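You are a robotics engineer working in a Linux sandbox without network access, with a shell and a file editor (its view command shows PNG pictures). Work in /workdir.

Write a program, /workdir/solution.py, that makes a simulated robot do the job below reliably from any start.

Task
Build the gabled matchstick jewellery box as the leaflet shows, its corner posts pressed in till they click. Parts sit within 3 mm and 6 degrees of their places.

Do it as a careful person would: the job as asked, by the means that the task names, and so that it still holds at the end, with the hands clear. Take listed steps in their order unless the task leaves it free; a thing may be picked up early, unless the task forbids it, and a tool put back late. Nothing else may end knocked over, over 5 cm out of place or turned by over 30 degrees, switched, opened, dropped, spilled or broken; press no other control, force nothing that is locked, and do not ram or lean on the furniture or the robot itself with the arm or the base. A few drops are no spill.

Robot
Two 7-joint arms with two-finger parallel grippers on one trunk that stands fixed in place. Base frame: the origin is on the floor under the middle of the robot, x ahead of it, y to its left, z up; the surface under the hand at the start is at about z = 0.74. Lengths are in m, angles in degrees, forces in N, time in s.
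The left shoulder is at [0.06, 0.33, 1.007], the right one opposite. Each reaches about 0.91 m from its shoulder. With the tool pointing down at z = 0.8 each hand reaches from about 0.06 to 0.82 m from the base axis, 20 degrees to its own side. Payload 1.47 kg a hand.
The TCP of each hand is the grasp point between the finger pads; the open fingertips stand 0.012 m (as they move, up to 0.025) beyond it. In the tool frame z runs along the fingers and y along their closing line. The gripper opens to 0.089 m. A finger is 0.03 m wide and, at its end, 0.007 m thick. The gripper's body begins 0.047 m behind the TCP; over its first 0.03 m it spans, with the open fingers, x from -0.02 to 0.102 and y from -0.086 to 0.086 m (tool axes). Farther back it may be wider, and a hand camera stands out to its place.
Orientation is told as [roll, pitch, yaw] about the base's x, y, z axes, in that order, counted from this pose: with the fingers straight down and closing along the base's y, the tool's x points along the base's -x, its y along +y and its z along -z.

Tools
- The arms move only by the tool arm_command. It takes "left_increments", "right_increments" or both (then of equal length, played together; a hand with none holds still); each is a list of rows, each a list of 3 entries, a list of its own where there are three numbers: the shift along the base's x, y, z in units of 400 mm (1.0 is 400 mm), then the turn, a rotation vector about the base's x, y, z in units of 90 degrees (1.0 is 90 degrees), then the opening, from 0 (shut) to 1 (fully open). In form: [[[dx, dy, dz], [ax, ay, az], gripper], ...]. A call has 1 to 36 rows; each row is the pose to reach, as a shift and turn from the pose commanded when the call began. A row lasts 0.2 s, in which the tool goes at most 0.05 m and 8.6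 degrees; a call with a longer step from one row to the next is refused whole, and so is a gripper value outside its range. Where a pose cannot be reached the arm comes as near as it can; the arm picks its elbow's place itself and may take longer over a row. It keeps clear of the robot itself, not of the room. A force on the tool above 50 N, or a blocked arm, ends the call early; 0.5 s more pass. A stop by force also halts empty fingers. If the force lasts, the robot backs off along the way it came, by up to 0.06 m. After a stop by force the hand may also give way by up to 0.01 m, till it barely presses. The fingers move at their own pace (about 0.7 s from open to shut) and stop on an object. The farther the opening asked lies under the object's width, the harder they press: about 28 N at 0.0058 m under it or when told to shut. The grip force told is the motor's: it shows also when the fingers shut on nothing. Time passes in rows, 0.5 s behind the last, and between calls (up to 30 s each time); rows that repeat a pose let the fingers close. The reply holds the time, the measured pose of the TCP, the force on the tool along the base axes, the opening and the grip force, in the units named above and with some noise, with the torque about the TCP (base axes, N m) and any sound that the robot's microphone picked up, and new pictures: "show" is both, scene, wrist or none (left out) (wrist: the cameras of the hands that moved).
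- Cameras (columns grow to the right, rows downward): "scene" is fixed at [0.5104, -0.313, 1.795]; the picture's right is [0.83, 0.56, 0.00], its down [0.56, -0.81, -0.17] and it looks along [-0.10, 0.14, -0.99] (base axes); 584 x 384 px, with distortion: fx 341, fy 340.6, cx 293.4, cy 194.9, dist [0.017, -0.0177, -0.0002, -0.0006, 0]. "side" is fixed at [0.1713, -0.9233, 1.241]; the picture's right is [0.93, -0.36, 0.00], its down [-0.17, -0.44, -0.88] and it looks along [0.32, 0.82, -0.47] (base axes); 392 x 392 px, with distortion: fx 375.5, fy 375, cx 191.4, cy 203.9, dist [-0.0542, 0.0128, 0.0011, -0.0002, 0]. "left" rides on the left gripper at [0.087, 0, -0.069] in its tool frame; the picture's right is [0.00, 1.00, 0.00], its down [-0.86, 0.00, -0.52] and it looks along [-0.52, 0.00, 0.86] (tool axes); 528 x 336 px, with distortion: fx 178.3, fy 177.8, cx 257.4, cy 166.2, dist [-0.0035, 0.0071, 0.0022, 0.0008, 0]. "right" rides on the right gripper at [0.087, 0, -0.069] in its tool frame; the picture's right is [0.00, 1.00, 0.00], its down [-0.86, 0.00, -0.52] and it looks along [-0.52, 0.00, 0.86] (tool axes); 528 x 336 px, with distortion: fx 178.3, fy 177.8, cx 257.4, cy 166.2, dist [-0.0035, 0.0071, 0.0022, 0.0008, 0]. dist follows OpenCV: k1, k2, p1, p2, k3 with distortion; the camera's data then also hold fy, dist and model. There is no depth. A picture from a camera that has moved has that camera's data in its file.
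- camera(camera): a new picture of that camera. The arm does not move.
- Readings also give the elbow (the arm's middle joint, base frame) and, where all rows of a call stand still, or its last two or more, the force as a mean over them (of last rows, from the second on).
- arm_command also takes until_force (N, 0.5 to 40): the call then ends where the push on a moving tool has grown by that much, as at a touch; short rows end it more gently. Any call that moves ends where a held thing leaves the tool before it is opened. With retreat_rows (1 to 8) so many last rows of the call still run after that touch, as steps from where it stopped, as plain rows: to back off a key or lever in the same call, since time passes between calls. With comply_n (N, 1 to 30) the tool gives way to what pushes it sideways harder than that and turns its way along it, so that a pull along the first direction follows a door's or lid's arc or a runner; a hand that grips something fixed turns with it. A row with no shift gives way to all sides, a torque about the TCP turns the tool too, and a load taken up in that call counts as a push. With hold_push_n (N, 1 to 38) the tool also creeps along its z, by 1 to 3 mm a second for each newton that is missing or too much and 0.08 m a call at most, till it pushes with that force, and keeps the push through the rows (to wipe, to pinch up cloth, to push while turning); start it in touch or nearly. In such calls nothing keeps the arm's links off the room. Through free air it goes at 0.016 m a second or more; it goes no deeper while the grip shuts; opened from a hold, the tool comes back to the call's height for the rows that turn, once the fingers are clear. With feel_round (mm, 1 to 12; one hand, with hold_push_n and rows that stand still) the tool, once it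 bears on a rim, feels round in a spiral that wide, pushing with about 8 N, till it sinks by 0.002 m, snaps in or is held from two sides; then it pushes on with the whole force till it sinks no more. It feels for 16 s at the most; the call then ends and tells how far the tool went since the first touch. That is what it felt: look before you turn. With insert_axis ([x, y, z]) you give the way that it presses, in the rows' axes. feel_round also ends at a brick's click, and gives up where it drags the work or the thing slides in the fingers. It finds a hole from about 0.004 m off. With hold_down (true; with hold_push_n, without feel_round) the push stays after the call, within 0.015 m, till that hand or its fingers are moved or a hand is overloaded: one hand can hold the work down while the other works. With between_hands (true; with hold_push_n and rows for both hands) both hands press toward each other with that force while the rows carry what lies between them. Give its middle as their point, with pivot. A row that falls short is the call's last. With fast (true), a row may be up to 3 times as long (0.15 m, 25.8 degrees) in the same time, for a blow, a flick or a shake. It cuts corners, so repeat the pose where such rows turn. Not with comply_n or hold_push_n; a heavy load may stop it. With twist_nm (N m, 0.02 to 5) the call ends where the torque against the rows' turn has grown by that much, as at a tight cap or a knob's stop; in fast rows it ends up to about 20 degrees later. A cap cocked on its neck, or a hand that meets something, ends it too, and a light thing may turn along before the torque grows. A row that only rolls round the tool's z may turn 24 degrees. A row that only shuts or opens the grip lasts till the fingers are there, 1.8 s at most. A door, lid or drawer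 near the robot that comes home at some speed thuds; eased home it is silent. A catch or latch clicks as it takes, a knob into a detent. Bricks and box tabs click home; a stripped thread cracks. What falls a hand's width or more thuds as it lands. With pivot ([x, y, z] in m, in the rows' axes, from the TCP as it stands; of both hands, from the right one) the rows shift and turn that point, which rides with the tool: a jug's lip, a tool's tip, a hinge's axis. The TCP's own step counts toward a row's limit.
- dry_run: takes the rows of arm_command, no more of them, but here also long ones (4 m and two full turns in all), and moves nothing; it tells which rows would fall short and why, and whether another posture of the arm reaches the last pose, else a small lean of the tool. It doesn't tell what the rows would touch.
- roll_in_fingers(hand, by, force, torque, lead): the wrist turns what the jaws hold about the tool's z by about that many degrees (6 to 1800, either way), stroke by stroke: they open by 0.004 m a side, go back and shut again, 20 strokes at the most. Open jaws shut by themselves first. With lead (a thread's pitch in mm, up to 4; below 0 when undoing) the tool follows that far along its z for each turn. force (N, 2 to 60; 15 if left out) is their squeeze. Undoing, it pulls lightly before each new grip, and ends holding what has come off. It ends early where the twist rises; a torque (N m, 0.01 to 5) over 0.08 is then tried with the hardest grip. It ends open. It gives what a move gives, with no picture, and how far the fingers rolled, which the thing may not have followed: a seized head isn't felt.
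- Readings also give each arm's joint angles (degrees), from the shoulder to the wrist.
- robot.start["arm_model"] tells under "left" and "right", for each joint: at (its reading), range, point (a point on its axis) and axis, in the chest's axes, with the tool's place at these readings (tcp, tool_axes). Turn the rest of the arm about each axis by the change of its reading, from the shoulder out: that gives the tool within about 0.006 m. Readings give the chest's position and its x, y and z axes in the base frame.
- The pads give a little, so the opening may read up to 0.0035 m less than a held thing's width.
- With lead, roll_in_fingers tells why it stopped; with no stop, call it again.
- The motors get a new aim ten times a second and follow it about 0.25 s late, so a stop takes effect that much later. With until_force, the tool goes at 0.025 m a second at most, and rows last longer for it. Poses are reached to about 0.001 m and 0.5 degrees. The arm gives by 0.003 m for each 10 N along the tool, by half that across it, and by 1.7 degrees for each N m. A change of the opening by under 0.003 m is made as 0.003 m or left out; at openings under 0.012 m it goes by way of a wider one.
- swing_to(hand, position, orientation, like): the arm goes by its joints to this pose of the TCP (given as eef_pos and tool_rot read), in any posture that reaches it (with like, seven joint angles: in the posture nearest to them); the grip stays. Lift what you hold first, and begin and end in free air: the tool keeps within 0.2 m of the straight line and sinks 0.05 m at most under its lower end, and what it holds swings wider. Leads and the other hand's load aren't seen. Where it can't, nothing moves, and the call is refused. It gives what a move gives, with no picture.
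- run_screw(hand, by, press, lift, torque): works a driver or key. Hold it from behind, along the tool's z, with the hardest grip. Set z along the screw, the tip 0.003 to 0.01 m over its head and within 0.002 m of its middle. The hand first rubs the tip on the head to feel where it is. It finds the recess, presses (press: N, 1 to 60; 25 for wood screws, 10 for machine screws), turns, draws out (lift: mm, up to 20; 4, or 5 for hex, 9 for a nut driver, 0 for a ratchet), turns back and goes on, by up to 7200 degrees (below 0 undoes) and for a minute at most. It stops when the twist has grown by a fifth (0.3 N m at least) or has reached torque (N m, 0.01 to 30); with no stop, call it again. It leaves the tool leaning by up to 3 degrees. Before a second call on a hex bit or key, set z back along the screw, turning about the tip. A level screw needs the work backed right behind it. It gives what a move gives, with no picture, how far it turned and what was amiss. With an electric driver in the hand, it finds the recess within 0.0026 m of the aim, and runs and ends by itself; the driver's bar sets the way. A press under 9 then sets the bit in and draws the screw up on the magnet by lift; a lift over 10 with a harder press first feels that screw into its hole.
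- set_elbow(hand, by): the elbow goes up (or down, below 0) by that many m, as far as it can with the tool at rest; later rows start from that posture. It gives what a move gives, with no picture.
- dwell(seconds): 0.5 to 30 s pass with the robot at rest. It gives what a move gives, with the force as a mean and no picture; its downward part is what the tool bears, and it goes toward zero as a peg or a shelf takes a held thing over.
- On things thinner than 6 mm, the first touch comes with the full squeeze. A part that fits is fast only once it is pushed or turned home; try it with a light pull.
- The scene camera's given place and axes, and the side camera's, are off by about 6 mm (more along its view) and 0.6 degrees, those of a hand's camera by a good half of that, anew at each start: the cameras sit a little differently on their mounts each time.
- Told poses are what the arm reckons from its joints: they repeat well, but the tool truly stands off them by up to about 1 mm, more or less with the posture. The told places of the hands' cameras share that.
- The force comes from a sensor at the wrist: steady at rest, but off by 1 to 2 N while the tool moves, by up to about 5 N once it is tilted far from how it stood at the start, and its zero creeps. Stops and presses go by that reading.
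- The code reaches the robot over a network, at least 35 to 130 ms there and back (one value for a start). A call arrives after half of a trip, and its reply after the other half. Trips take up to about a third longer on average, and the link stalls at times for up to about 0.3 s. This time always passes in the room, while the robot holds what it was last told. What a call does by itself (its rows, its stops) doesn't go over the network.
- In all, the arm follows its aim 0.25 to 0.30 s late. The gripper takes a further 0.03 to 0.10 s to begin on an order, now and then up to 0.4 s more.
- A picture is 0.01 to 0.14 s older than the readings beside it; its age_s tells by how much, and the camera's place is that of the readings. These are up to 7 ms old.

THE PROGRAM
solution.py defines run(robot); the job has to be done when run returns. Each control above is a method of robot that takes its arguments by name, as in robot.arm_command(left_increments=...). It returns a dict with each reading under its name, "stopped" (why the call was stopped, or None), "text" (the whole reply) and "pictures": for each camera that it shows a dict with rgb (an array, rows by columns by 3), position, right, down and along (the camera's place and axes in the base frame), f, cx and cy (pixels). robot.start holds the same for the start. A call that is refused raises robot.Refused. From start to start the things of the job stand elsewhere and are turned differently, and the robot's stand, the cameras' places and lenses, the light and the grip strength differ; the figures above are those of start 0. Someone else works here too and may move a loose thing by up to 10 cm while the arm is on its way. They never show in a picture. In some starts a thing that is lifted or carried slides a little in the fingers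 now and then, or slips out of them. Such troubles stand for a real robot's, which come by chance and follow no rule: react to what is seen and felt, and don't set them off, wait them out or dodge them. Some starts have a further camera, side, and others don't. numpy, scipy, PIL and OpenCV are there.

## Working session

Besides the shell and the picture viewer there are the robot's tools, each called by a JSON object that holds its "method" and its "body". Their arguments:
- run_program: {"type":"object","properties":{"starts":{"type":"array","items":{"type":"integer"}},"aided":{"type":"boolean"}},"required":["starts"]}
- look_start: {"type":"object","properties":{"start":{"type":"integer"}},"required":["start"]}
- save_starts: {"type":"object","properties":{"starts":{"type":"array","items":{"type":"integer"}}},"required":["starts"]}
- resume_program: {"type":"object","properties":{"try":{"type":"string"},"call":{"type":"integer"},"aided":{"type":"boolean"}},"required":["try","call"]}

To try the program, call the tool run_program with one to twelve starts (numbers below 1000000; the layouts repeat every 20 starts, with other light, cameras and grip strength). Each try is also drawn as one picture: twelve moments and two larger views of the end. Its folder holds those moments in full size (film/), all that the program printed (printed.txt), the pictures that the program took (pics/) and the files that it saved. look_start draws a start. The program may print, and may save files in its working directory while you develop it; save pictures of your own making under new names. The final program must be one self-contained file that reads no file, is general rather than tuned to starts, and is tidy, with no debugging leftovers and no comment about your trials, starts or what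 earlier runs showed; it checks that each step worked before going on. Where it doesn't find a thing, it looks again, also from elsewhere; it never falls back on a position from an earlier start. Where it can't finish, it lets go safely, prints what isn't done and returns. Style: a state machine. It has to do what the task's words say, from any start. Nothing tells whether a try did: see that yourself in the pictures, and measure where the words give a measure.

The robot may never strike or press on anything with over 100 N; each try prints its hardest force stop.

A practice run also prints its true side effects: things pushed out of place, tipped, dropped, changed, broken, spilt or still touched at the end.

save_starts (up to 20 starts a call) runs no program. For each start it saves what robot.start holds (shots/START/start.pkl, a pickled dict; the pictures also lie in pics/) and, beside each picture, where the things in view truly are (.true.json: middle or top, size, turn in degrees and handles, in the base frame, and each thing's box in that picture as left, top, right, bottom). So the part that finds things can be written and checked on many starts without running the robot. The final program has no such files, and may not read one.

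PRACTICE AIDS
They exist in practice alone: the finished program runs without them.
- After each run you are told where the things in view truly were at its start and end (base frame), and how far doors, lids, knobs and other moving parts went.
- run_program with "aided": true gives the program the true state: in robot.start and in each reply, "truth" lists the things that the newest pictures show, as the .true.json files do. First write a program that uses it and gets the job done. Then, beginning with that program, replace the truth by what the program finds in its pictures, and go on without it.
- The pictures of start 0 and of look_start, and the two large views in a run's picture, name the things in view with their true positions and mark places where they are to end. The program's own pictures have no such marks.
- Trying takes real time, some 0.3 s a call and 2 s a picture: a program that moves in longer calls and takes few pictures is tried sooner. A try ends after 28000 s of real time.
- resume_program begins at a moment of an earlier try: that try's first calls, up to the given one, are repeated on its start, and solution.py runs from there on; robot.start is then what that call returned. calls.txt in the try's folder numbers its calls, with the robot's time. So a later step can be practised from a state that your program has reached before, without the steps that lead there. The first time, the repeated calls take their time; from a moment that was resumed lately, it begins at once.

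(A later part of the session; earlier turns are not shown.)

```bash
cd /workdir && cat src/60_builder.py
```

```text
# --------------------------------------------------------------------------
# The state machine.
# --------------------------------------------------------------------------

SEARCH = 0.75 * np.array([(0, 0), (0, 0), (1, 0), (-1, 0), (0, 1), (0, -1), (0, 0), (1, 1), (-1, -1), (1, -1), (-1, 1),
                          (2, 0), (-2, 0), (0, 2), (0, -2)])
CHAMFERED = (POST, DISH, CUSHION)
RACK_DEPTH = 12
MOST_HITCHES, MOST_SURVEYS, MOST_LOOKS = 24, 8, 30


class Job:
    """One part on its way to a seat or, with no seat, to a place where it is put down."""

    def __init__(self, part, plans, seat, carrier):
        self.part, self.plans = part, plans
        self.cost = sum(plan.cost for plan in plans)
        self.watchers, self.clicks = [], 0
        self.head_for(seat, carrier, plans[-1].put, part.kind.stroke if seat else RACK_DEPTH)

    def head_for(self, seat, carrier, frame, stroke):
        self.seat, self.carrier, self.place, self.stroke = seat, carrier, inverse(carrier.pose) @ frame, stroke
        self.attempts = self.hitches = 0

    @property
    def plan(self):
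        return self.plans[0]

    @property
    def hand(self):
        return self.plan.hand

    @property
    def goal(self):
        return self.carrier.pose @ self.place

    @property
    def height(self):
        """How far the held part is above its place."""
        return (carry(self.hand.seen @ self.hand.in_hand, self.part.kind.middle) - carry(self.goal, self.part.kind.middle))[2]


class Builder:
    """Each state is a method that returns the next one."""

    def __init__(self, robot):
        self.world = World(robot)
        self.steps = [list(step) for step in LEAFLET]
        self.job = self.spot = self.stuck = None
        self.banned, self.hints, self.shoved = set(), [], []
        self.hitches = self.surveys = self.looks = 0
        self.board_lost = self.checked = False

    def run(self):
        state = self.survey
        while state:
            try:
                state = state()
            except Exception as hitch:
                print(f"Hitch: {hitch}.")
                self.hitches += 1
                self.board_lost |= isinstance(hitch, Lost)
                state = self.recover if self.hitches < MOST_HITCHES else self.give_up

    def survey(self):
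        """Looks over the whole board, from other places each time."""
        world = self.world
        self.surveys += 1
        if self.surveys > MOST_SURVEYS:
            return self.give_up
        world.find_board()
        views = world.tour((-30, 0, 30)[self.surveys % 3])
        self.board_lost = False
        world.take_stock(views, world.board.pose[:3, 3], np.array([225, 530]), range(min(self.surveys, 3)), self.likely())
        return self.survey if world.missing() and self.surveys < 2 else self.choose

    def inspect(self):
        """Looks closely round a spot for the parts that are missing, and whether those on the lid have moved."""
        world = self.world
        self.looks += 1
        if self.looks > MOST_LOOKS:
            return self.give_up
        views = world.close_ups(self.spot)
        for _ in range(2 if views else 0):
            world.take_stock(views, self.spot, np.array([135, 135]), (1, 2), self.likely())
            if not self.unseat(views):
                break
        return self.survey if world.missing() else self.choose

    def likely(self):
        """Where missing parts are looked for first: where they last were, and in the seats that are next."""
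        seats = self.next_seats() if self.world.built else []
        return self.hints + [Part(seat.kind, self.frame_of(seat)) for seat in seats]

    def next_seats(self):
        return next((step for step in self.steps if step), [])

    def unseat(self, views):
        """Takes the first step whose part on the lid has left its seat as undone, and all later ones."""
        world = self.world
        for part in world.built[1:]:
            if part.seat.carrier is BASE or np.linalg.norm((part.middle - self.spot)[:2]) > 135:
                continue
            before = part.pose
            share, count = world.refit(part, views, [before])
            if count > 15 and (share < 0.35 or not self.sits(part, part.seat, 3)):
                print(f"The {part.kind.name} has left its place.")
                undone = [other for other in world.built[1:] if other is part or other.seat.step > part.seat.step]
                for other in undone:
                    world.built.remove(other)
                    self.steps[other.seat.step].append(other.seat)
                self.hints = self.hints + undone
                return True
            part.pose = before
        return False

    def sits(self, part, seat, tolerance):
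        distance, angle = astray(part, self.frame_of(seat))
        return distance < tolerance and angle < 2 * tolerance

    def accept(self, part, seat):
        """Counts a part as built in."""
        if seat.carrier is BASE and part.kind is not LID:
            part.pose = self.frame_of(seat)
        else:
            part.pose = min(part.pose @ part.kind.likes, key=lambda frame: gap(frame, self.frame_of(seat))[1])
        part.seat = seat
        self.world.loose.remove(part)
        self.world.built.append(part)
        self.steps[seat.step].remove(seat)
        self.banned.clear()
        self.job, self.hints = None, []
        return self.choose

    def choose(self):
        """Picks the next part, its seat, the hand and the grip."""
        world, seats = self.world, self.next_seats()
        if not seats:
            return self.finish if self.checked else self.check
        parts = [part for part in world.loose if any(part.kind is seat.kind for seat in seats)]
        if not parts or not world.built:
            return self.survey
        for part, seat in itertools.product(parts, seats):
            if part.vague:
                return self.doubt(part)
            if part.kind is seat.kind and part.kind is not POST and self.sits(part, seat, 2.8):
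                return self.accept(part, seat)
        seats = sorted(seats, key=lambda seat: (seat.kind is CUSHION, -self.frame_of(seat)[0, 3]))
        strays = [part for part in parts if not part.flat or gap(part.pose, world.built[0].pose)[0] < 130]
        strays.sort(key=lambda part: -part.middle[2])
        offers = [[(part, seat) for seat in seats if seat.kind is part.kind] for part in strays]
        offers += [[(part, seat) for part in parts if part.kind is seat.kind and part not in strays] for seat in seats]
        for pairs in filter(None, offers):
            self.job = self.job_for(pairs, direct) or self.detour(pairs)
            if self.job:
                self.job.part.pose = self.job.plan.pick
                self.checked = False
                return self.approach
        self.banned.clear()
        beside = [other for other in world.loose if not other.flat
                  and any(np.linalg.norm(other.middle - part.middle) < 110 for part in parts)]
        self.stuck = [part for part in dict.fromkeys((strays or parts) + beside) if not world.rack_of(part)]
        return self.drag if self.stuck else self.doubt(parts[0])

    def doubt(self, part):
        """Forgets where a part lies, so that it is looked for anew."""
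        self.world.loose.remove(part)
        self.spot, self.job = part.middle, None
        self.hints = self.hints[-2:] + [part]
        return self.inspect

    def tried_with(self, part):
        """The directions in which it was tried to move a part from where it now lies."""
        return [way for middle, way in self.shoved if np.linalg.norm(middle - part.middle) < 15]

    def drag(self):
        """Slides a part that cannot be gripped where it lies to where there is more room round it."""
        world = self.world
        for part in [part for part in self.stuck if len(self.tried_with(part)) % 3 < 2]:
            ways = drags(world.hands, part, world.relief(part, ()), world.board, self.tried_with(part))
            for hand, tools, joints, opening in ways[:6]:
                world.make_way(hand)
                hand.set_opening(opening)
                if world.hover(hand, raised(tools[0], 25), joints):
                    way = unit(tools[:7][-1, :3, 3] - tools[0, :3, 3])
                    TRACE("drags", hand.name, part.kind.name, part.middle, tools[-1, :3, 3] - tools[0, :3, 3], turn_of(tools[-1, :3, :3] @ tools[0, :3, :3].T), tools[0, :3, 2], opening)
                    self.shoved.append((part.middle, way))
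                    world.drag(hand, part, tools)
                    return self.doubt(part)
        return self.shove

    def shove(self):
        """Pushes such a part from the side."""
        world = self.world
        for part in self.stuck:
            ways = shoves(world.hands, part, world.relief(part, ()), world.board, self.tried_with(part))
            for hand, start, end, joints, shift in itertools.islice(ways, 8):
                world.make_way(hand)
                hand.set_opening(0)
                if world.hover(hand, raised(start, 25), joints):
                    TRACE("shove", hand.name, part.kind.name, part.middle, shift, start[:3, 2])
                    self.shoved.append((part.middle, unit(shift)))
                    world.push(hand, part, start, end)
                    return self.doubt(part)
        self.shoved.clear()
        return self.doubt(self.stuck[0])

    def carrier_of(self, seat):
        return next(part for part in self.world.built if part.kind is seat.carrier)

    def frame_of(self, seat):
        return self.carrier_of(seat).pose @ seat.place

    def berths(self, part, seat, spaces):
        relief = self.world.relief(part, spaces)
        return (Berth(part.kind, part.pose, relief, 35, not part.level),
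                Berth(part.kind, self.frame_of(seat), relief, part.kind.stroke + 20))

    def job_for(self, pairs, planner):
        """The cheapest job that brings one of these parts to its seat, well away from the leaflet if it can."""
        for spaces in ((LEAFLET_SPACE,), ()):
            options = [(part, planner(self.world.hands, *self.berths(part, seat, spaces), self.banned), seat)
                       for part, seat in pairs]
            jobs = [Job(part, plans, seat, self.carrier_of(seat)) for part, plans, seat in options if plans]
            if jobs:
                return min(jobs, key=lambda job: job.cost)
        return None

    def detour(self, pairs):
        """A job for a part that lies awkwardly: to be put down on the way, to change hands, or both."""
        jobs = [self.stopover(*pairs[0], direct)]
        if jobs[0] is None or jobs[0].cost > 11:
            jobs.append(self.job_for(pairs[:1], relay))
        return min(filter(None, jobs), key=lambda job: job.cost, default=None) or self.stopover(*pairs[0], relay)

    def stopover(self, part, seat, planner):
        world = self.world
        source, target = self.berths(part, seat, ())
        if not source.rate(world.hands, shortlist([source], 95, 12), 95):
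            return None
        for frame in [*world.empty_racks(part), *free_places(part.kind, world.relief(part, (LEAFLET_SPACE, OFF_TABLE)))]:
            stop = Berth(part.kind, frame, source.around, 35)
            plans = direct(world.hands, source, stop, self.banned)
            if plans and planner(world.hands, stop, target, ()):
                return Job(part, plans, None, world.board)
        return None

    def approach(self):
        """Brings the open fingers over the part and checks that it is still there."""
        world, part, plan, hand = self.world, self.job.part, self.job.plan, self.job.hand
        world.make_way(hand)
        hand.set_opening(plan.pick_opening)
        if not world.hover(hand, standing_off(part, part.pose @ plan.grip), plan.pick_joints):
            self.banned.add(plan.key)
            return self.choose
        views = world.look([hand])[0]
        before, racks = part.pose, world.rack_of(part)
        spread = FLAT / 6 if racks else FLAT / 2 if part.flat else FREE / (4, 4, 20, 4, 4, 4)
        share = confirm(views, [part] + racks, world.scene, spread, (5, 3, 2))
        colours = gain(views, part, world.scene)
        TRACE("pick", views, part, share, before, colours)
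        if share + 0.5 * colours > 0.65 and astray(part, before)[0] < 5:
            return self.grasp
        part.pose = before
        return self.grasp if self.looks > 1 and colours > -0.1 else self.doubt(part)

    def grasp(self):
        """Goes down round the part, closes and lifts it."""
        world, job, part, plan, hand = self.world, self.job, self.job.part, self.job.plan, self.job.hand
        tool = inverse(hand.shift) @ part.pose @ plan.grip
        above = standing_off(part, tool)
        self.banned.add(plan.key)
        if not hand.glide(raised(above, max(hand.aim[2, 3] - above[2, 3] - 3, 0)), above, tool, stride=4.5, rest=1,
                          until_force=7):
            raise Hitch(f"the fingers met something beside the {part.kind.name}")
        hand.hold(part, plan, part.flat and plan.width < BROAD)
        self.banned.remove(plan.key)
        world.loose.remove(part)
        for other in world.loose:
            other.vague |= not other.flat and part.kind.holds(carry(inverse(part.pose) @ other.pose, other.kind.skin), 6).any()
        plan.pick, job.clicks = part.pose, hand.clicks
        hand.glide(pose(upward(part.kind, part.pose) * 16) @ hand.aim, stride=4, until_force=20)
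        return self.hand_over if len(job.plans) > 1 else self.carry

    def hand_over(self):
        """Holds the part out for the other hand, which takes it on."""
        world, job, (first, second) = self.world, self.job, self.job.plans
        giver, taker, part = first.hand, second.hand, job.part
        if not world.travel(giver, first.put @ first.grip, first.put_joints, world.relief()):
            raise Hitch(f"there is no way to hold the {part.kind.name} out")
        giver.shift = taker.shift = np.eye(4)
        part.pose = giver.tool @ giver.in_hand @ inverse(first.put) @ second.pick
        tool = part.pose @ second.grip
        ready = tool @ placed(z=-RELAY_BACK)
        taker.set_opening(second.pick_opening)
        if not world.travel(taker, ready, taker.chain.solve(ready, second.pick_joints)[0][0], world.relief()):
            raise Hitch(f"the other hand cannot get to the {part.kind.name}")
        giver.settle()
        taker.glide(tool @ placed(z=-45), stride=20)
        try:
            if not taker.glide(tool, stride=4.5, rest=1, until_force=5):
                raise Hitch(f"the other hand met the {part.kind.name}")
            taker.hold(part, second, False)
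        except Hitch:
            taker.glide(ready, stride=15)
            raise
        job.plans = [second]
        job.clicks = taker.clicks
        giver.let_go(first.put_opening)
        giver.glide(giver.aim @ placed(z=-RELAY_BACK), stride=15)
        return self.carry

    def carry(self):
        """Takes the part to above its place and brings the other camera there."""
        world, job, hand = self.world, self.job, self.job.hand
        over = raised(job.goal, job.stroke + 10) @ inverse(hand.in_hand)
        if gap(world.cleared(hand, over), hand.tool)[0] > 25:
            world.make_way(hand)
            if not world.hover(hand, over, job.plan.put_joints):
                world.back_off(hand)
                if not world.hover(hand, over, job.plan.put_joints):
                    raise Hitch(f"there is no way over for the {job.part.kind.name}")
        job.watchers = [hand] + [world.other(hand)] * world.watch(hand, job.goal, job.attempts > 0)
        return self.align

    def align(self):
        """Brings the part just over the mouth of its place, a little to one side if it did not go in before."""
        world, job, hand, kind = self.world, self.job, self.job.hand, self.job.part.kind
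        for look in range(4):
            world.measure_load(hand, job.watchers, job.carrier, look == 0 and job.attempts % 5 == 1)
            offset = turn(EZ * np.degrees(np.arctan2(*job.carrier.pose[1::-1, 0]))) @ np.r_[SEARCH[job.attempts], 0]
            mouth = pose(offset) @ raised(job.goal, job.stroke + 2.5)
            miss = np.abs(job.part.corners - carry(mouth, kind.corners)).max(0)
            if miss[:2].max() > 0.35 or miss[2] > 1.5:
                tool = hand.tool_for(mouth)
                if hand.aim[2, 3] > tool[2, 3] + 6:
                    hand.glide(raised(tool, hand.aim[2, 3] - tool[2, 3]))
                    if not hand.glide(raised(tool, 6), stride=4.5, until_force=6):
                        raise Hitch(f"the {kind.name} met something over its place")
                hand.poise(tool)
            if miss.max() < 2.5:
                break
        return self.insert

    def sink(self):
        """Lowers the part, feeling its way at the mouth and near the bottom; True if it rests in its place."""
        job, hand = self.job, self.job.hand
        steps = itertools.chain((4, 2, 3), itertools.repeat(3))
        while job.height > -4:
            before = job.height
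            if 12 < before < job.stroke - 5:
                free = hand.lower(before - 4, 4, until_force=8, comply_n=3, rest=1)
            else:
                free = hand.lower(next(steps), 1, rest=1, until_force=8)
            TRACE("insert", hand, job.height)
            if not free or hand.touching or job.height > before - 0.2:
                break
        return job.height < min(max(job.stroke / 2, 2), 15) + 12 * (job.seat is None and job.attempts > 4)

    def insert(self):
        """Lowers the part into its place; if it sticks, eases it in or lifts it for another attempt."""
        job, hand = self.job, self.job.hand
        hand.tare()
        home = self.sink()
        if job.part.kind in CHAMFERED or job.height < job.stroke - 8:
            for options in (dict(comply_n=3), dict(feel_round=2.5))[:1 + (job.part.kind in CHAMFERED)]:
                if not home:
                    before = job.height
                    hand.bear_down(10, 8, **options)
                    hand.ease()
                    TRACE("insert", hand, job.height)
                    home = job.height < before - 2.5 and self.sink()
        if home:
            return self.release
        hand.withdraw(job.stroke + 4 - job.height + max(hand.force[2], 0) / 2)
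        job.attempts += 1
        if job.attempts == len(SEARCH):
            job.hitches = 3
            raise Hitch(f"the {job.part.kind.name} did not go in")
        return self.carry if job.attempts % 6 == 0 else self.align

    def release(self):
        """Lets go and lifts the hand clear."""
        world, job, hand = self.world, self.job, self.job.hand
        hand.ease()
        world.loose.append(job.part)
        hand.let_go(job.plan.put_opening)
        world.lift_clear(hand)
        if job.seat is None:
            return self.doubt(job.part)
        return self.press if job.part.kind is POST and hand.clicks == job.clicks else self.verify

    def press(self):
        """Presses on the top of the post with the shut fingertips till it clicks."""
        job, hand = self.job, self.job.hand
        tips = gripper(0).tips @ hand.seen[:3, :3].T
        lowest = tips[tips[:, 2] < tips[:, 2].min() + 2.5].mean(0)
        tool = inverse(hand.shift) @ pose(carry(job.goal, EZ * POST.high[2]) - lowest, hand.seen[:3, :3])
        hand.glide(raised(tool, max(hand.aim[2, 3] - tool[2, 3], 15)), opening=0, rest=2)
        hand.tare()
        if not hand.glide(raised(tool, 5), stride=3, rest=1, until_force=5):
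            raise Hitch("the post is not in its socket")
        for _ in range(16):
            hand.lower(6 if hand.force[2] < 25 else 3, 1.5, comply_n=3)
            TRACE("press", hand.force, hand.tool[2, 3] - tool[2, 3])
            if hand.clicks > job.clicks or hand.force[2] > 40 or hand.tool[2, 3] < tool[2, 3] - 4:
                break
        self.world.lift_clear(hand)
        if hand.clicks == job.clicks:
            raise Hitch("the post did not click")
        return self.verify

    def verify(self):
        """Checks that the part sits in its seat."""
        world, job, part = self.world, self.job, self.job.part
        views = world.look(job.watchers)[0]
        share, _ = world.refit(part, views, [job.goal, part.pose, raised(job.goal, 4), raised(job.goal, job.stroke)])
        TRACE("verify", views, part, share, job.goal, 0)
        if part.kind is not POST and (share < 0.3 or not self.sits(part, job.seat, 2.4)):
            raise Hitch(f"the {part.kind.name} does not sit in its place")
        self.looks = 0
        return self.accept(part, job.seat)

    def check(self):
        """Looks the finished box over."""
        self.spot, self.checked = self.carrier_of(LEAFLET[-1][0]).middle, True
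        return self.inspect

    def recover(self):
        """After a hitch: goes on with a part that is still held, or puts it back; else looks for it."""
        world, job = self.world, self.job
        for hand in world.hands:
            hand.settle()
            hand.tare()
        if job is None:
            return self.survey
        hand, part = job.hand, job.part
        if hand.holding:
            job.hitches += 1
            if job.hitches > 2 and job.seat is None:
                return self.abandon
            if job.hitches > 2 or len(job.plans) > 1:
                self.banned.add(job.plan.key)
                job.plan.put_joints, job.plan.put_opening, job.plans = job.plan.pick_joints, job.plan.pick_opening, [job.plan]
                job.head_for(None, world.board, job.plan.pick, RACK_DEPTH)
            world.lift_clear(hand)
            return self.carry
        if hand.load:
            hand.let_go(job.plan.pick_opening)
            world.loose.append(part)
        world.lift_clear(hand)
        if self.board_lost:
            return self.survey
        return self.doubt(part) if part in world.loose else self.choose

    def abandon(self):
        """Sets a held part down on whatever lies beneath it."""
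        world, hand, part = self.world, self.job.hand, self.job.part
        hand.lower(hand.tool[2, 3] - TABLE_HEIGHT, 4.5, until_force=4)
        world.loose.append(part)
        hand.let_go(self.job.plan.pick_opening)
        world.lift_clear(hand)
        return self.doubt(part)

    def give_up(self):
        """Lets go safely and tells what is not done."""
        try:
            if self.job and self.job.hand.holding:
                self.abandon()
            self.finish()
        except Exception as hitch:
            print(f"Hitch: {hitch}.")
        print("Not done:", ", ".join(seat.kind.name for step in self.steps for seat in step) or "the last check")

    def finish(self):
        """Takes the hands clear."""
        for hand in self.world.hands:
            self.world.make_way(hand)


def run(robot):
    Builder(robot).run()
```

```bash
cd /workdir && cat src/50_world.py
```

```text
# --------------------------------------------------------------------------
# What the robot knows of its table, and how it looks and moves about there.
# --------------------------------------------------------------------------

VIEW_SPREAD = np.array([1, 1, 1, 0.15, 0.15, 0.15])
KIT = ((LID, 1), (BASE, 1), (ROOF, 2), (LONG_WALL, 2), (END_WALL, 2), (GABLE, 2), (POST, 4), (CUSHION, 1),
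       (DISH, 2), (RIDGE, 1), (FINIAL, 2))


def green_patch(views):
    """The pose of the board from the green of its mat, or None if that is not all in view."""
    cell = 4
    grid = np.moveaxis(np.mgrid[100:1100:cell, -800:800:cell, BOARD_HEIGHT:BOARD_HEIGHT + 1], 0, -1)[:, :, 0]
    green = np.zeros(grid.shape[:2], bool)
    for view in views:
        places, depth = view.project(grid)
        r, g, b = np.moveaxis(view.colours(places), -1, 0)
        green |= (depth > 0) & view.inside(places) & (g > 1.25 * r + 4) & (g > 1.05 * b)
    green = ndimage.binary_opening(green)
    labels, count = ndimage.label(ndimage.maximum_filter(green, 50))
    if not count:
        return None
    largest = green & (labels == np.bincount(labels[green]).argmax())
    centre, size, yaw = cv2.minAreaRect(grid[largest][:, :2].astype(np.float32))
    if np.abs(np.sort(size) - (320, 820)).max() > 35:
        return None
    return placed(*centre, BOARD_HEIGHT, (yaw + 90 * (size[0] > size[1]) + 90) % 180 - 90)


class World:
    def __init__(self, robot):
        self.robot = robot
        self.hands = [Hand(robot, "left"), Hand(robot, "right")]
        self.board = self.table = None
        self.racks, self.built, self.loose = [], [], []

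    @property
    def scene(self):
        return [self.table, self.board] + self.racks + self.built + self.loose if self.board else []

    def other(self, hand):
        return self.hands[hand is self.hands[0]]

    def relief(self, without=None, spaces=(LEAFLET_SPACE,)):
        bodies = [body for body in self.scene[1:] if body is not without]
        return Relief(bodies + [Body(space, self.board.pose) for space in spaces if self.board])

    def airspace(self):
        """The relief to look about over: higher while a part is missing, which may lie on top of anything."""
        return self.relief().heaped(65 if self.missing() else 0)

    def picture(self, camera):
        mounts = {hand.name: hand.mount for hand in self.hands}
        view = View(self.robot.camera(camera=camera)["pictures"][camera], mounts.get(camera, np.eye(4)))
        view.hands = [Body(gripper(hand.width).from_camera if hand.name == camera else gripper(hand.width), hand.tool)
                      for hand in self.hands]
        return view

    def travel(self, hand, goal, joints, relief):
        """Lifts the hand, swings it over and lowers it to the goal; False if there is no such way."""
        other = self.other(hand)
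        if other.load:
            relief = Relief([Body(other.load.kind, other.seen @ other.in_hand)], relief)
        for _ in range(3):
            stops = hand.load and route(hand, other, relief.heaped(12), goal, joints)
            stops = stops or route(hand, other, relief, goal, joints)
            if stops is None:
                break
            if gap(stops[0][0], hand.tool)[0] > 3:
                hand.glide(stops[0][0])
            if all(hand.swing(*stop) for stop in stops[1:]):
                if gap(goal, hand.aim)[0] > 1:
                    hand.glide(goal)
                return True
        return False

    def cleared(self, hand, tool):
        """The tool pose, raised till the hand and its load are above the things beside them."""
        return raised(tool, max(15 - self.relief(spaces=()).under(tool[None], hand.outline(), 12)[0], 0))

    def hover(self, hand, tool, joints):
        """Goes to the tool pose, or as far above it as is clear, in a posture near these joints."""
        tool = self.cleared(hand, tool)
        return self.travel(hand, tool, hand.chain.solve(tool, joints)[0][0], self.relief())

    def lift_clear(self, hand):
        """Raises the hand till it and its load are above the things beside them."""
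        sunk = -self.relief(spaces=()).under(hand.tool[None], hand.outline(), 12)[0]
        heights = np.linspace(12, np.clip(sunk + 12, 15, 130) + max(hand.force[2], 0) / 1.5, 12)
        joints, good = hand.chain.solve(np.array([raised(hand.tool, height) for height in heights]), hand.joints)
        hand.withdraw(heights[good & (joints[:, 3] > 24)].max(initial=12))

    def take_up(self, hand, tools, relief, beside=None):
        """Goes to the first of these tool poses that is free and within reach."""
        other = self.other(hand)
        obstacle = other.chain.balls(other.joints if beside is None else beside, other.width)
        tools = tools[relief.under(tools, hand.outline(), 12) > 14]
        for batch in np.split(tools, range(40, len(tools), 40))[:8] if len(tools) else ():
            joints, good = hand.chain.solve(batch)
            good &= (hand.chain.room(joints) > 6) & (relief.under_arm(hand.chain, joints) > 0)
            good &= apart(hand.chain.balls(joints, hand.width), obstacle) > 5
            if any(self.travel(hand, batch[k], joints[k], relief) for k in np.flatnonzero(good)[:3]):
                return True
        return False

    def park(self, hand):
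        spots = np.array([pose((x, hand.side * 540, 1070), pointing(180 + hand.side * 35)) for x in (300, 360)])
        return (gap(hand.tool, spots[0])[0] < 70 or self.take_up(hand, spots, self.airspace())
                or self.take_up(hand, spots, self.relief()))

    def back_off(self, hand):
        """Moves a hand that is hemmed in a short way to where it has more room."""
        other, relief, options = self.other(hand), self.relief(spaces=()), []
        obstacle = other.chain.balls(other.joints, other.width)
        for way in itertools.product((-1, 0, 1), (-1, 0, 1), (0.1, 1)):
            tools = np.array([pose(unit(np.array(way)) * length) @ hand.tool for length in range(0, 61, 10)])
            joints, good = hand.chain.solve(tools, hand.joints)
            rooms = np.array([relief.under(tools, hand.outline(), 6), relief.under_arm(hand.chain, joints) + 20,
                              apart(hand.chain.balls(joints, hand.width), obstacle), 3 * hand.chain.room(joints)])
            if good.all() and np.all(rooms >= np.minimum(rooms[:, :1], 10)):
                options.append((np.minimum(rooms[:, -1], 80).sum(), tools[-1]))
        if options:
            hand.glide(max(options, key=lambda option: option[0])[1], stride=15)

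    def make_way(self, hand):
        """Parks the other hand, and this one first if it stands in the way."""
        other = self.other(hand)
        for _ in range(3):
            if self.park(other) or self.park(hand) and self.park(other):
                return
            self.back_off(other)
            self.back_off(hand)
        raise Hitch(f"the {other.name} hand found no way aside")

    def push(self, hand, part, start, end):
        """Pushes a part along. If it is caught at its foot, wipes the fingers across its end to stand it up."""
        self.look([hand])
        start, end = inverse(hand.shift) @ start, inverse(hand.shift) @ end
        way = unit(end[:3, 3] - start[:3, 3])
        if hand.glide(raised(start, 20), start, stride=4.5, rest=1, until_force=5):
            blocked = not hand.glide(end, stride=4.5, until_force=5)
            part.pose = pose(way * max(gap(hand.tool, start)[0] - 8, 0)) @ part.pose
            face = part.pose[:3, np.argmin(part.kind.high - part.kind.low)]
            if blocked and not part.level and abs(face @ way) < 0.5:
                hand.glide(pose(27 * unit(face * (1, 1, 0.5)) * np.sign(face[2])) @ hand.aim, stride=3, until_force=8)
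            hand.glide(pose(-6 * way) @ hand.aim, stride=2)
        self.lift_clear(hand)

    def drag(self, hand, part, tools):
        """Presses the fingertips on a part and slides it along."""
        self.look([hand])
        tools = inverse(hand.shift) @ tools
        hand.tare()
        if (hand.glide(raised(tools[0], 12), stride=4.5, rest=1, until_force=5)
                and not hand.lower(24, 3, until_force=2)):
            hand.bear_down(5, 4)
            start = hand.tool
            for leg in np.split(tools, range(1, len(tools), 8))[1:]:
                goals = [raised(tool, hand.aim[2, 3] - tool[2, 3]) for tool in leg]
                free = hand.glide(*goals, stride=5, hold_push_n=5, insert_axis=[0, 0, -1], until_force=9)
                hand.aim = hand.tool.copy()
                TRACE("drag", free, hand.force, hand.tool[:3, 3] - leg[-1, :3, 3])
                if not free or np.linalg.norm(hand.force[:2]) > 8:
                    break
            part.pose = hand.tool @ inverse(start) @ part.pose
        self.lift_clear(hand)

    def look_down(self, hand, spot, yaw, height, relief):
        """A view from straight above a spot, or from as near to that as the arm gets."""
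        inward = unit((hand.chain.shoulder - spot) * (1, 1, 0))
        options = sorted(itertools.product((0, 40, 80, 130, 200), (0, 40, 80, 130), (0, 25, -25, 50, -50, 90, -90)),
                         key=lambda o: o[0] + o[1] + abs(o[2]))
        tools = []
        for back, rise, swerve in options:
            axes = pointing(yaw + swerve, 24)
            tools.append(pose(spot + inward * back + EZ * (height + rise) - axes @ hand.camera[:3, 3], axes))
        if not self.take_up(hand, np.array(tools), relief):
            return None
        hand.set_opening(0)
        hand.settle()
        return self.picture(hand.name)

    def find_board(self):
        for hand in self.hands:
            self.make_way(hand)
        views = [self.picture("scene")]
        frame = green_patch(views)
        for hand in self.hands:
            if frame is None:
                views.append(self.look_down(hand, np.array([500, hand.side * 200, BOARD_HEIGHT]), 180, 450, self.airspace()))
                self.make_way(self.other(hand))
                frame = green_patch([view for view in views if view])
        if frame is None:
            raise Hitch("the board was not found")
        if self.board is None:
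            self.board, self.table = Body(PLAIN_BOARD, frame), Body(TABLE_TOP, frame)
        elif np.any(np.array(gap(frame, self.board.pose)) > (20, 3)):
            move = frame @ inverse(self.board.pose)
            for body in self.scene:
                body.pose = move @ body.pose

    def tour(self, shift):
        """Views of the whole board, with each hand's camera fitted to them."""
        relief = Relief([Body(UNSEEN_SPACE, self.board.pose)], self.airspace())
        views = {}
        for hand in self.hands:
            self.make_way(hand)
            stations = ((-170, 400, -20), (50, 400, 30), (80, 230, -30), (60, 70, -70), (-140, 70, -20), (-150, 240, 40))
            taken = [self.look_down(hand, carry(self.board.pose, (x + shift, hand.side * (y - shift), 0)),
                                    180 + hand.side * yaw, 240, relief) for x, y, yaw in stations]
            views[hand] = [view for view in taken if view]
        return self.calibrate(views)

    def close_ups(self, spot):
        """Views of a spot from three sides."""
        relief = self.airspace()
        spot = spot - EZ * max(self.relief().headroom(spot, 12) - 15, 0)
        near, far = sorted(self.hands, key=lambda hand: np.linalg.norm(spot - hand.chain.shoulder))
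        for hand, aside in ((near, far), (near, near), (far, near)):
            self.make_way(self.other(aside))
            toward = spot - hand.chain.shoulder
            yaw = np.degrees(np.arctan2(toward[1], toward[0]))
            taken = [self.look_down(hand, spot + turn(EZ * yaw) @ (x, y, 0), 180 + yaw, 160, relief)
                     for x, y in ((0, 70), (-80, 0), (0, -70))]
            views = [view for view in taken if view]
            if len(views) > 1:
                self.locate(views)
                return views
        return []

    def calibrate(self, views):
        """Fits the place of the board, and that of each camera on its hand, to the outline and grid of the mat."""
        every = sum(views.values(), [])
        mounts = [Unknown(taken, (3, 3, 3, 0.4, 0.4, 0.4)) for taken in views.values()]
        stand = Unknown(self.scene, (10, 10, 0.3, 0.02, 0.02, 1), self.board.pose)
        for self.board.shape, reaches in ((PLAIN_BOARD, (20, 12, 6)), (BOARD, (4, 3, 2))):
            fit(every, [self.board], self.scene, mounts + [stand], reaches)
        for hand, mount in zip(views, mounts):
            hand.mount = hand.mount @ twist(mount.step)
        for view in every:
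            fit([view], [self.board], self.scene, [Unknown([view], VIEW_SPREAD / 2)], (2, 2))
        return every

    def locate(self, views, held=(), movable=()):
        """Fits the views to the board and the box; returns the unknowns and the matches."""
        unknowns = [Unknown([view], VIEW_SPREAD) for view in views] + list(movable)
        matches = fit(views, [self.board] + self.built, self.scene + list(held), unknowns, (4, 2.5, 1.5))
        share, count = support(matches, self.board)
        if count > 40 and share < 0.35:
            raise Lost("the board is not where it was")
        return unknowns, matches

    def look(self, hands, movable=()):
        """Views from these hands where they stand, with the unknowns and matches that place them."""
        reply = self.robot.dwell(seconds=0.5)
        for hand in self.hands:
            hand.read(reply)
            hand.check_load()
            if hand.load:
                hand.load.pose = hand.seen @ hand.in_hand
        views = [self.picture(hand.name) for hand in hands]
        unknowns, matches = self.locate(views, [hand.load for hand in self.hands if hand.load], movable)
        self.note(hands, views)
        return views, unknowns, matches

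    @staticmethod
    def note(hands, views):
        for hand, view in zip(hands, views):
            hand.shift = view.pose @ inverse(view.told @ hand.mount)

    def follow_load(self, hand, views, wide, drops=range(-3, 13, 3)):
        """Tries out whether the load has slid or, unless it is held firmly, turned in the fingers."""
        part, pads = hand.load, pose(EZ * (gripper(hand.width).tip - 10))
        down = unit(-hand.tool[2, :3] * (1, 0, 1))
        firm = hand.firm and not wide
        guesses = [(drop, 0, 0) for drop in drops] + [(0, 4, 0), (0, -4, 0), (0, 0, 4), (0, 0, -4)] * (not firm)
        if wide:
            guesses = itertools.product(drops, (-4, 0, 4), range(-16, 17, 4))
        spread = np.hypot(FIRM, np.r_[1.5 * down, 0, 0, 0]) if firm else SLID
        trials = []
        for drop, aside, spin in guesses:
            slide = pads @ pose(down * drop + np.cross(EY, down) * aside, turn(EY * spin)) @ inverse(pads)
            part.pose = hand.seen @ slide @ hand.gripped
            matches = fit(views, [part], self.scene + [part], [Unknown([part], spread, hand.seen)], (3, 1.5))
            in_hand = inverse(hand.seen) @ part.pose
            shifts = carry(in_hand, part.kind.corners) - carry(hand.gripped, part.kind.corners)
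            moved = abs(shifts.mean(0) @ down) > 3 if firm else np.abs(shifts).max() > 1.8
            if firm:
                in_hand = pose(down * (shifts.mean(0) @ down)) @ hand.gripped
            trials.append((evidence(matches, part) - 12 * moved, support(matches, part)[0], moved, in_hand))
        _, share, moved, in_hand = max(trials, key=lambda trial: trial[0])
        unmoved = max([trial[1] for trial in trials if not trial[2]], default=0)
        if share < 0.42 and max(drops) < 15:
            self.follow_load(hand, views, not firm, range(-3, 25, 3))
        elif moved and share > np.clip(unmoved + 0.25 * hand.firm, 0.45, 0.6):
            TRACE("slid", step_of(in_hand @ inverse(hand.gripped)), share, wide, max([t[:2] for t in trials if not t[2]], default=(0, 0)), max(t[0] for t in trials))
            hand.gripped, hand.in_hand, hand.firm = in_hand, in_hand, firm

    def measure_load(self, hand, watchers, carrier, wide):
        """Finds how the load lies in the fingers, and how the box and the load's carrier stand beneath it."""
        part = hand.load
        movable = [Unknown(self.built, (0.4, 0.4, 0.02, 0.02, 0.02, 0.15), self.built[0].pose)]
        if carrier in self.built[1:]:
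            movable.append(Unknown([carrier], (0.3, 0.3, 0.1, 0.1, 0.1, 0.2)))
        views, unknowns, settled = self.look(watchers, movable)
        self.follow_load(hand, views, wide)
        part.pose = hand.seen @ hand.gripped
        slide = Unknown([part], FIRM if hand.firm else SLID, hand.seen)
        slide.advance(step_of(hand.in_hand @ inverse(hand.gripped)))
        matches = fit(views, [part], self.scene + [part], unknowns + [slide], (3, 2, 1.5), settled)
        self.note(watchers, views)
        hand.in_hand = inverse(hand.seen) @ part.pose
        TRACE("measure", views, part, matches + settled, slide)
        TRACE("carrier", support(settled, carrier))

    def refit(self, part, views, guesses):
        """Fits a part from each of these poses and keeps the best; returns the share and number of its edge samples."""
        trials = []
        for part.pose in guesses:
            matches = fit(views, [part], self.scene, [Unknown([part], FREE / 3, pose(part.middle))], (4, 2.5, 1.5))
            trials.append((evidence(matches, part) + 12 * (not trials), support(matches, part)[0],
                           sum(len(match["edge"]) for match in matches), part.pose))
        _, share, count, part.pose = max(trials, key=lambda trial: trial[0])
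        return share, count

    def watch(self, worker, goal, anew):
        """Brings the other hand's camera to where it sees the load go down to the goal; if anew, to another place."""
        observer, load = self.other(worker), worker.load
        points = carry(raised(goal, load.kind.stroke + 3), load.kind.core[:60])
        points = points[np.argsort(points[:, 2])[:30]]
        spot = points.mean(0)
        tool = worker.tool_for(raised(goal, load.kind.stroke + 3))
        relief = self.relief()
        options = []
        for azimuth, elevation, distance in itertools.product(range(0, 360, 20), (15, 28, 40, 52), (175, 210, 260)):
            back = turn(EZ * azimuth) @ turn(EY * -elevation) @ EX
            eye = spot + back * distance
            sights = points + (eye - points) * np.linspace(0.03, 0.8, 40)[:, None, None]
            hidden = (relief.headroom(sights, 1) < 0) | gripper(worker.width).holds(carry(inverse(tool), sights))
            merit = (1.1 - hidden.any(0).mean()) * (0.25 + abs(back @ tool[:3, 1])) / distance
            if anew and np.linalg.norm(eye - carry(observer.tool, observer.camera[:3, 3])) < 90:
                merit /= 3
            for roll in (0, 45, -45):
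                right = unit(np.cross(EZ, back))
                axes = np.column_stack([right, np.cross(right, back), -back]) @ turn(EZ * roll) @ turn(EX * -8)
                options.append((merit * (1 - abs(roll) / 400), pose(eye, axes) @ inverse(observer.camera)))
        tools = np.array([tool for _, tool in sorted(options, key=lambda option: -option[0])])
        tools = tools[np.linalg.norm(tools[:, :3, 3] - 250 * tools[:, :3, 2] - observer.chain.shoulder, axis=1) < 720]
        postures = worker.chain.solve(np.array([worker.tool, worker.tool_for(goal), raised(worker.tool, 40)]),
                                      worker.joints)[0]
        observer.set_opening(0)
        around = Relief([Body(load.kind, frame) for frame in (goal, worker.seen @ worker.in_hand)], relief)
        return self.take_up(observer, tools, around, postures)

    def take_stock(self, views, centre, reach, efforts, hints):
        """Within reach of the centre, checks the loose parts and looks for all that are missing."""
        for part in [part for part in self.loose if np.all(np.abs(part.middle - centre)[:2] < reach)]:
            before = part.pose
            share = confirm(views, [part], self.scene, FLAT / 3 if part.flat else FREE / 3, (2, 2))
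            if share < 0.55:
                part.pose = before
                if share + gain(views, part, self.scene) < 0.75:
                    self.loose.remove(part)
                    hints = hints + [part]
        if not self.missing():
            return
        hints = [hint for hint in hints if np.all(np.abs(hint.middle - centre)[:2] < reach)]
        levels = self.relief(spaces=()).levels(centre, reach) if max(efforts) else [TABLE_HEIGHT, BOARD_HEIGHT]
        top = max([max(levels) + 100] + [hint.corners[:, 2].max() + 30 for hint in hints])
        low, high = np.r_[centre[:2] - reach, TABLE_HEIGHT - 3], np.r_[centre[:2] + reach, top]
        volume = Volume(views, low, high)
        for body in self.scene[2:]:
            volume.claim(body)
        for effort in efforts:
            rods = red_rods(views, self.scene, low, high + 80 * EZ) if effort == 1 and self.missing() else []
            for kind, count in self.missing():
                relief = self.relief(spaces=())
                proposed = proposals(kind, count, volume, relief, levels, effort, hints, rods)
                for part, *rack in find(kind, count, proposed, views, self.scene, relief):
                    (self.built if kind is BASE else self.loose).append(part)
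                    if len(kind.twins) > 1 and not rack:
                        self.refit(part, views, part.pose @ kind.twins)
                    part.vague = np.max(reach) > 200 and (kind is FINIAL or not part.flat)
                    self.racks += [r for r in rack if all(gap(r.pose, known.pose)[0] > 15 for known in self.racks)]
                    for body in [part] + rack:
                        volume.claim(body)

    def rack_of(self, part):
        """The rack that the part stands in, in a list."""
        return [rack for rack in self.racks if rack.shape is part.kind.rack and part.flat
                and gap(rack.pose, part.pose)[0] < 3]

    def empty_racks(self, part):
        """The poses in which the part could stand in a rack that nothing else is in or on."""
        relief = self.relief(part, ())
        frames = [rack.pose for rack in self.racks if rack.shape is part.kind.rack]
        return [frame for frame in frames if relief.under(frame[None], part.kind.core, 0)[0] > -12]

    def missing(self):
        known = self.built + self.loose + [hand.load for hand in self.hands if hand.load]
        counts = [(kind, count - sum(part.kind is kind for part in known)) for kind, count in KIT]
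        return [(kind, count) for kind, count in counts if count > 0]
```

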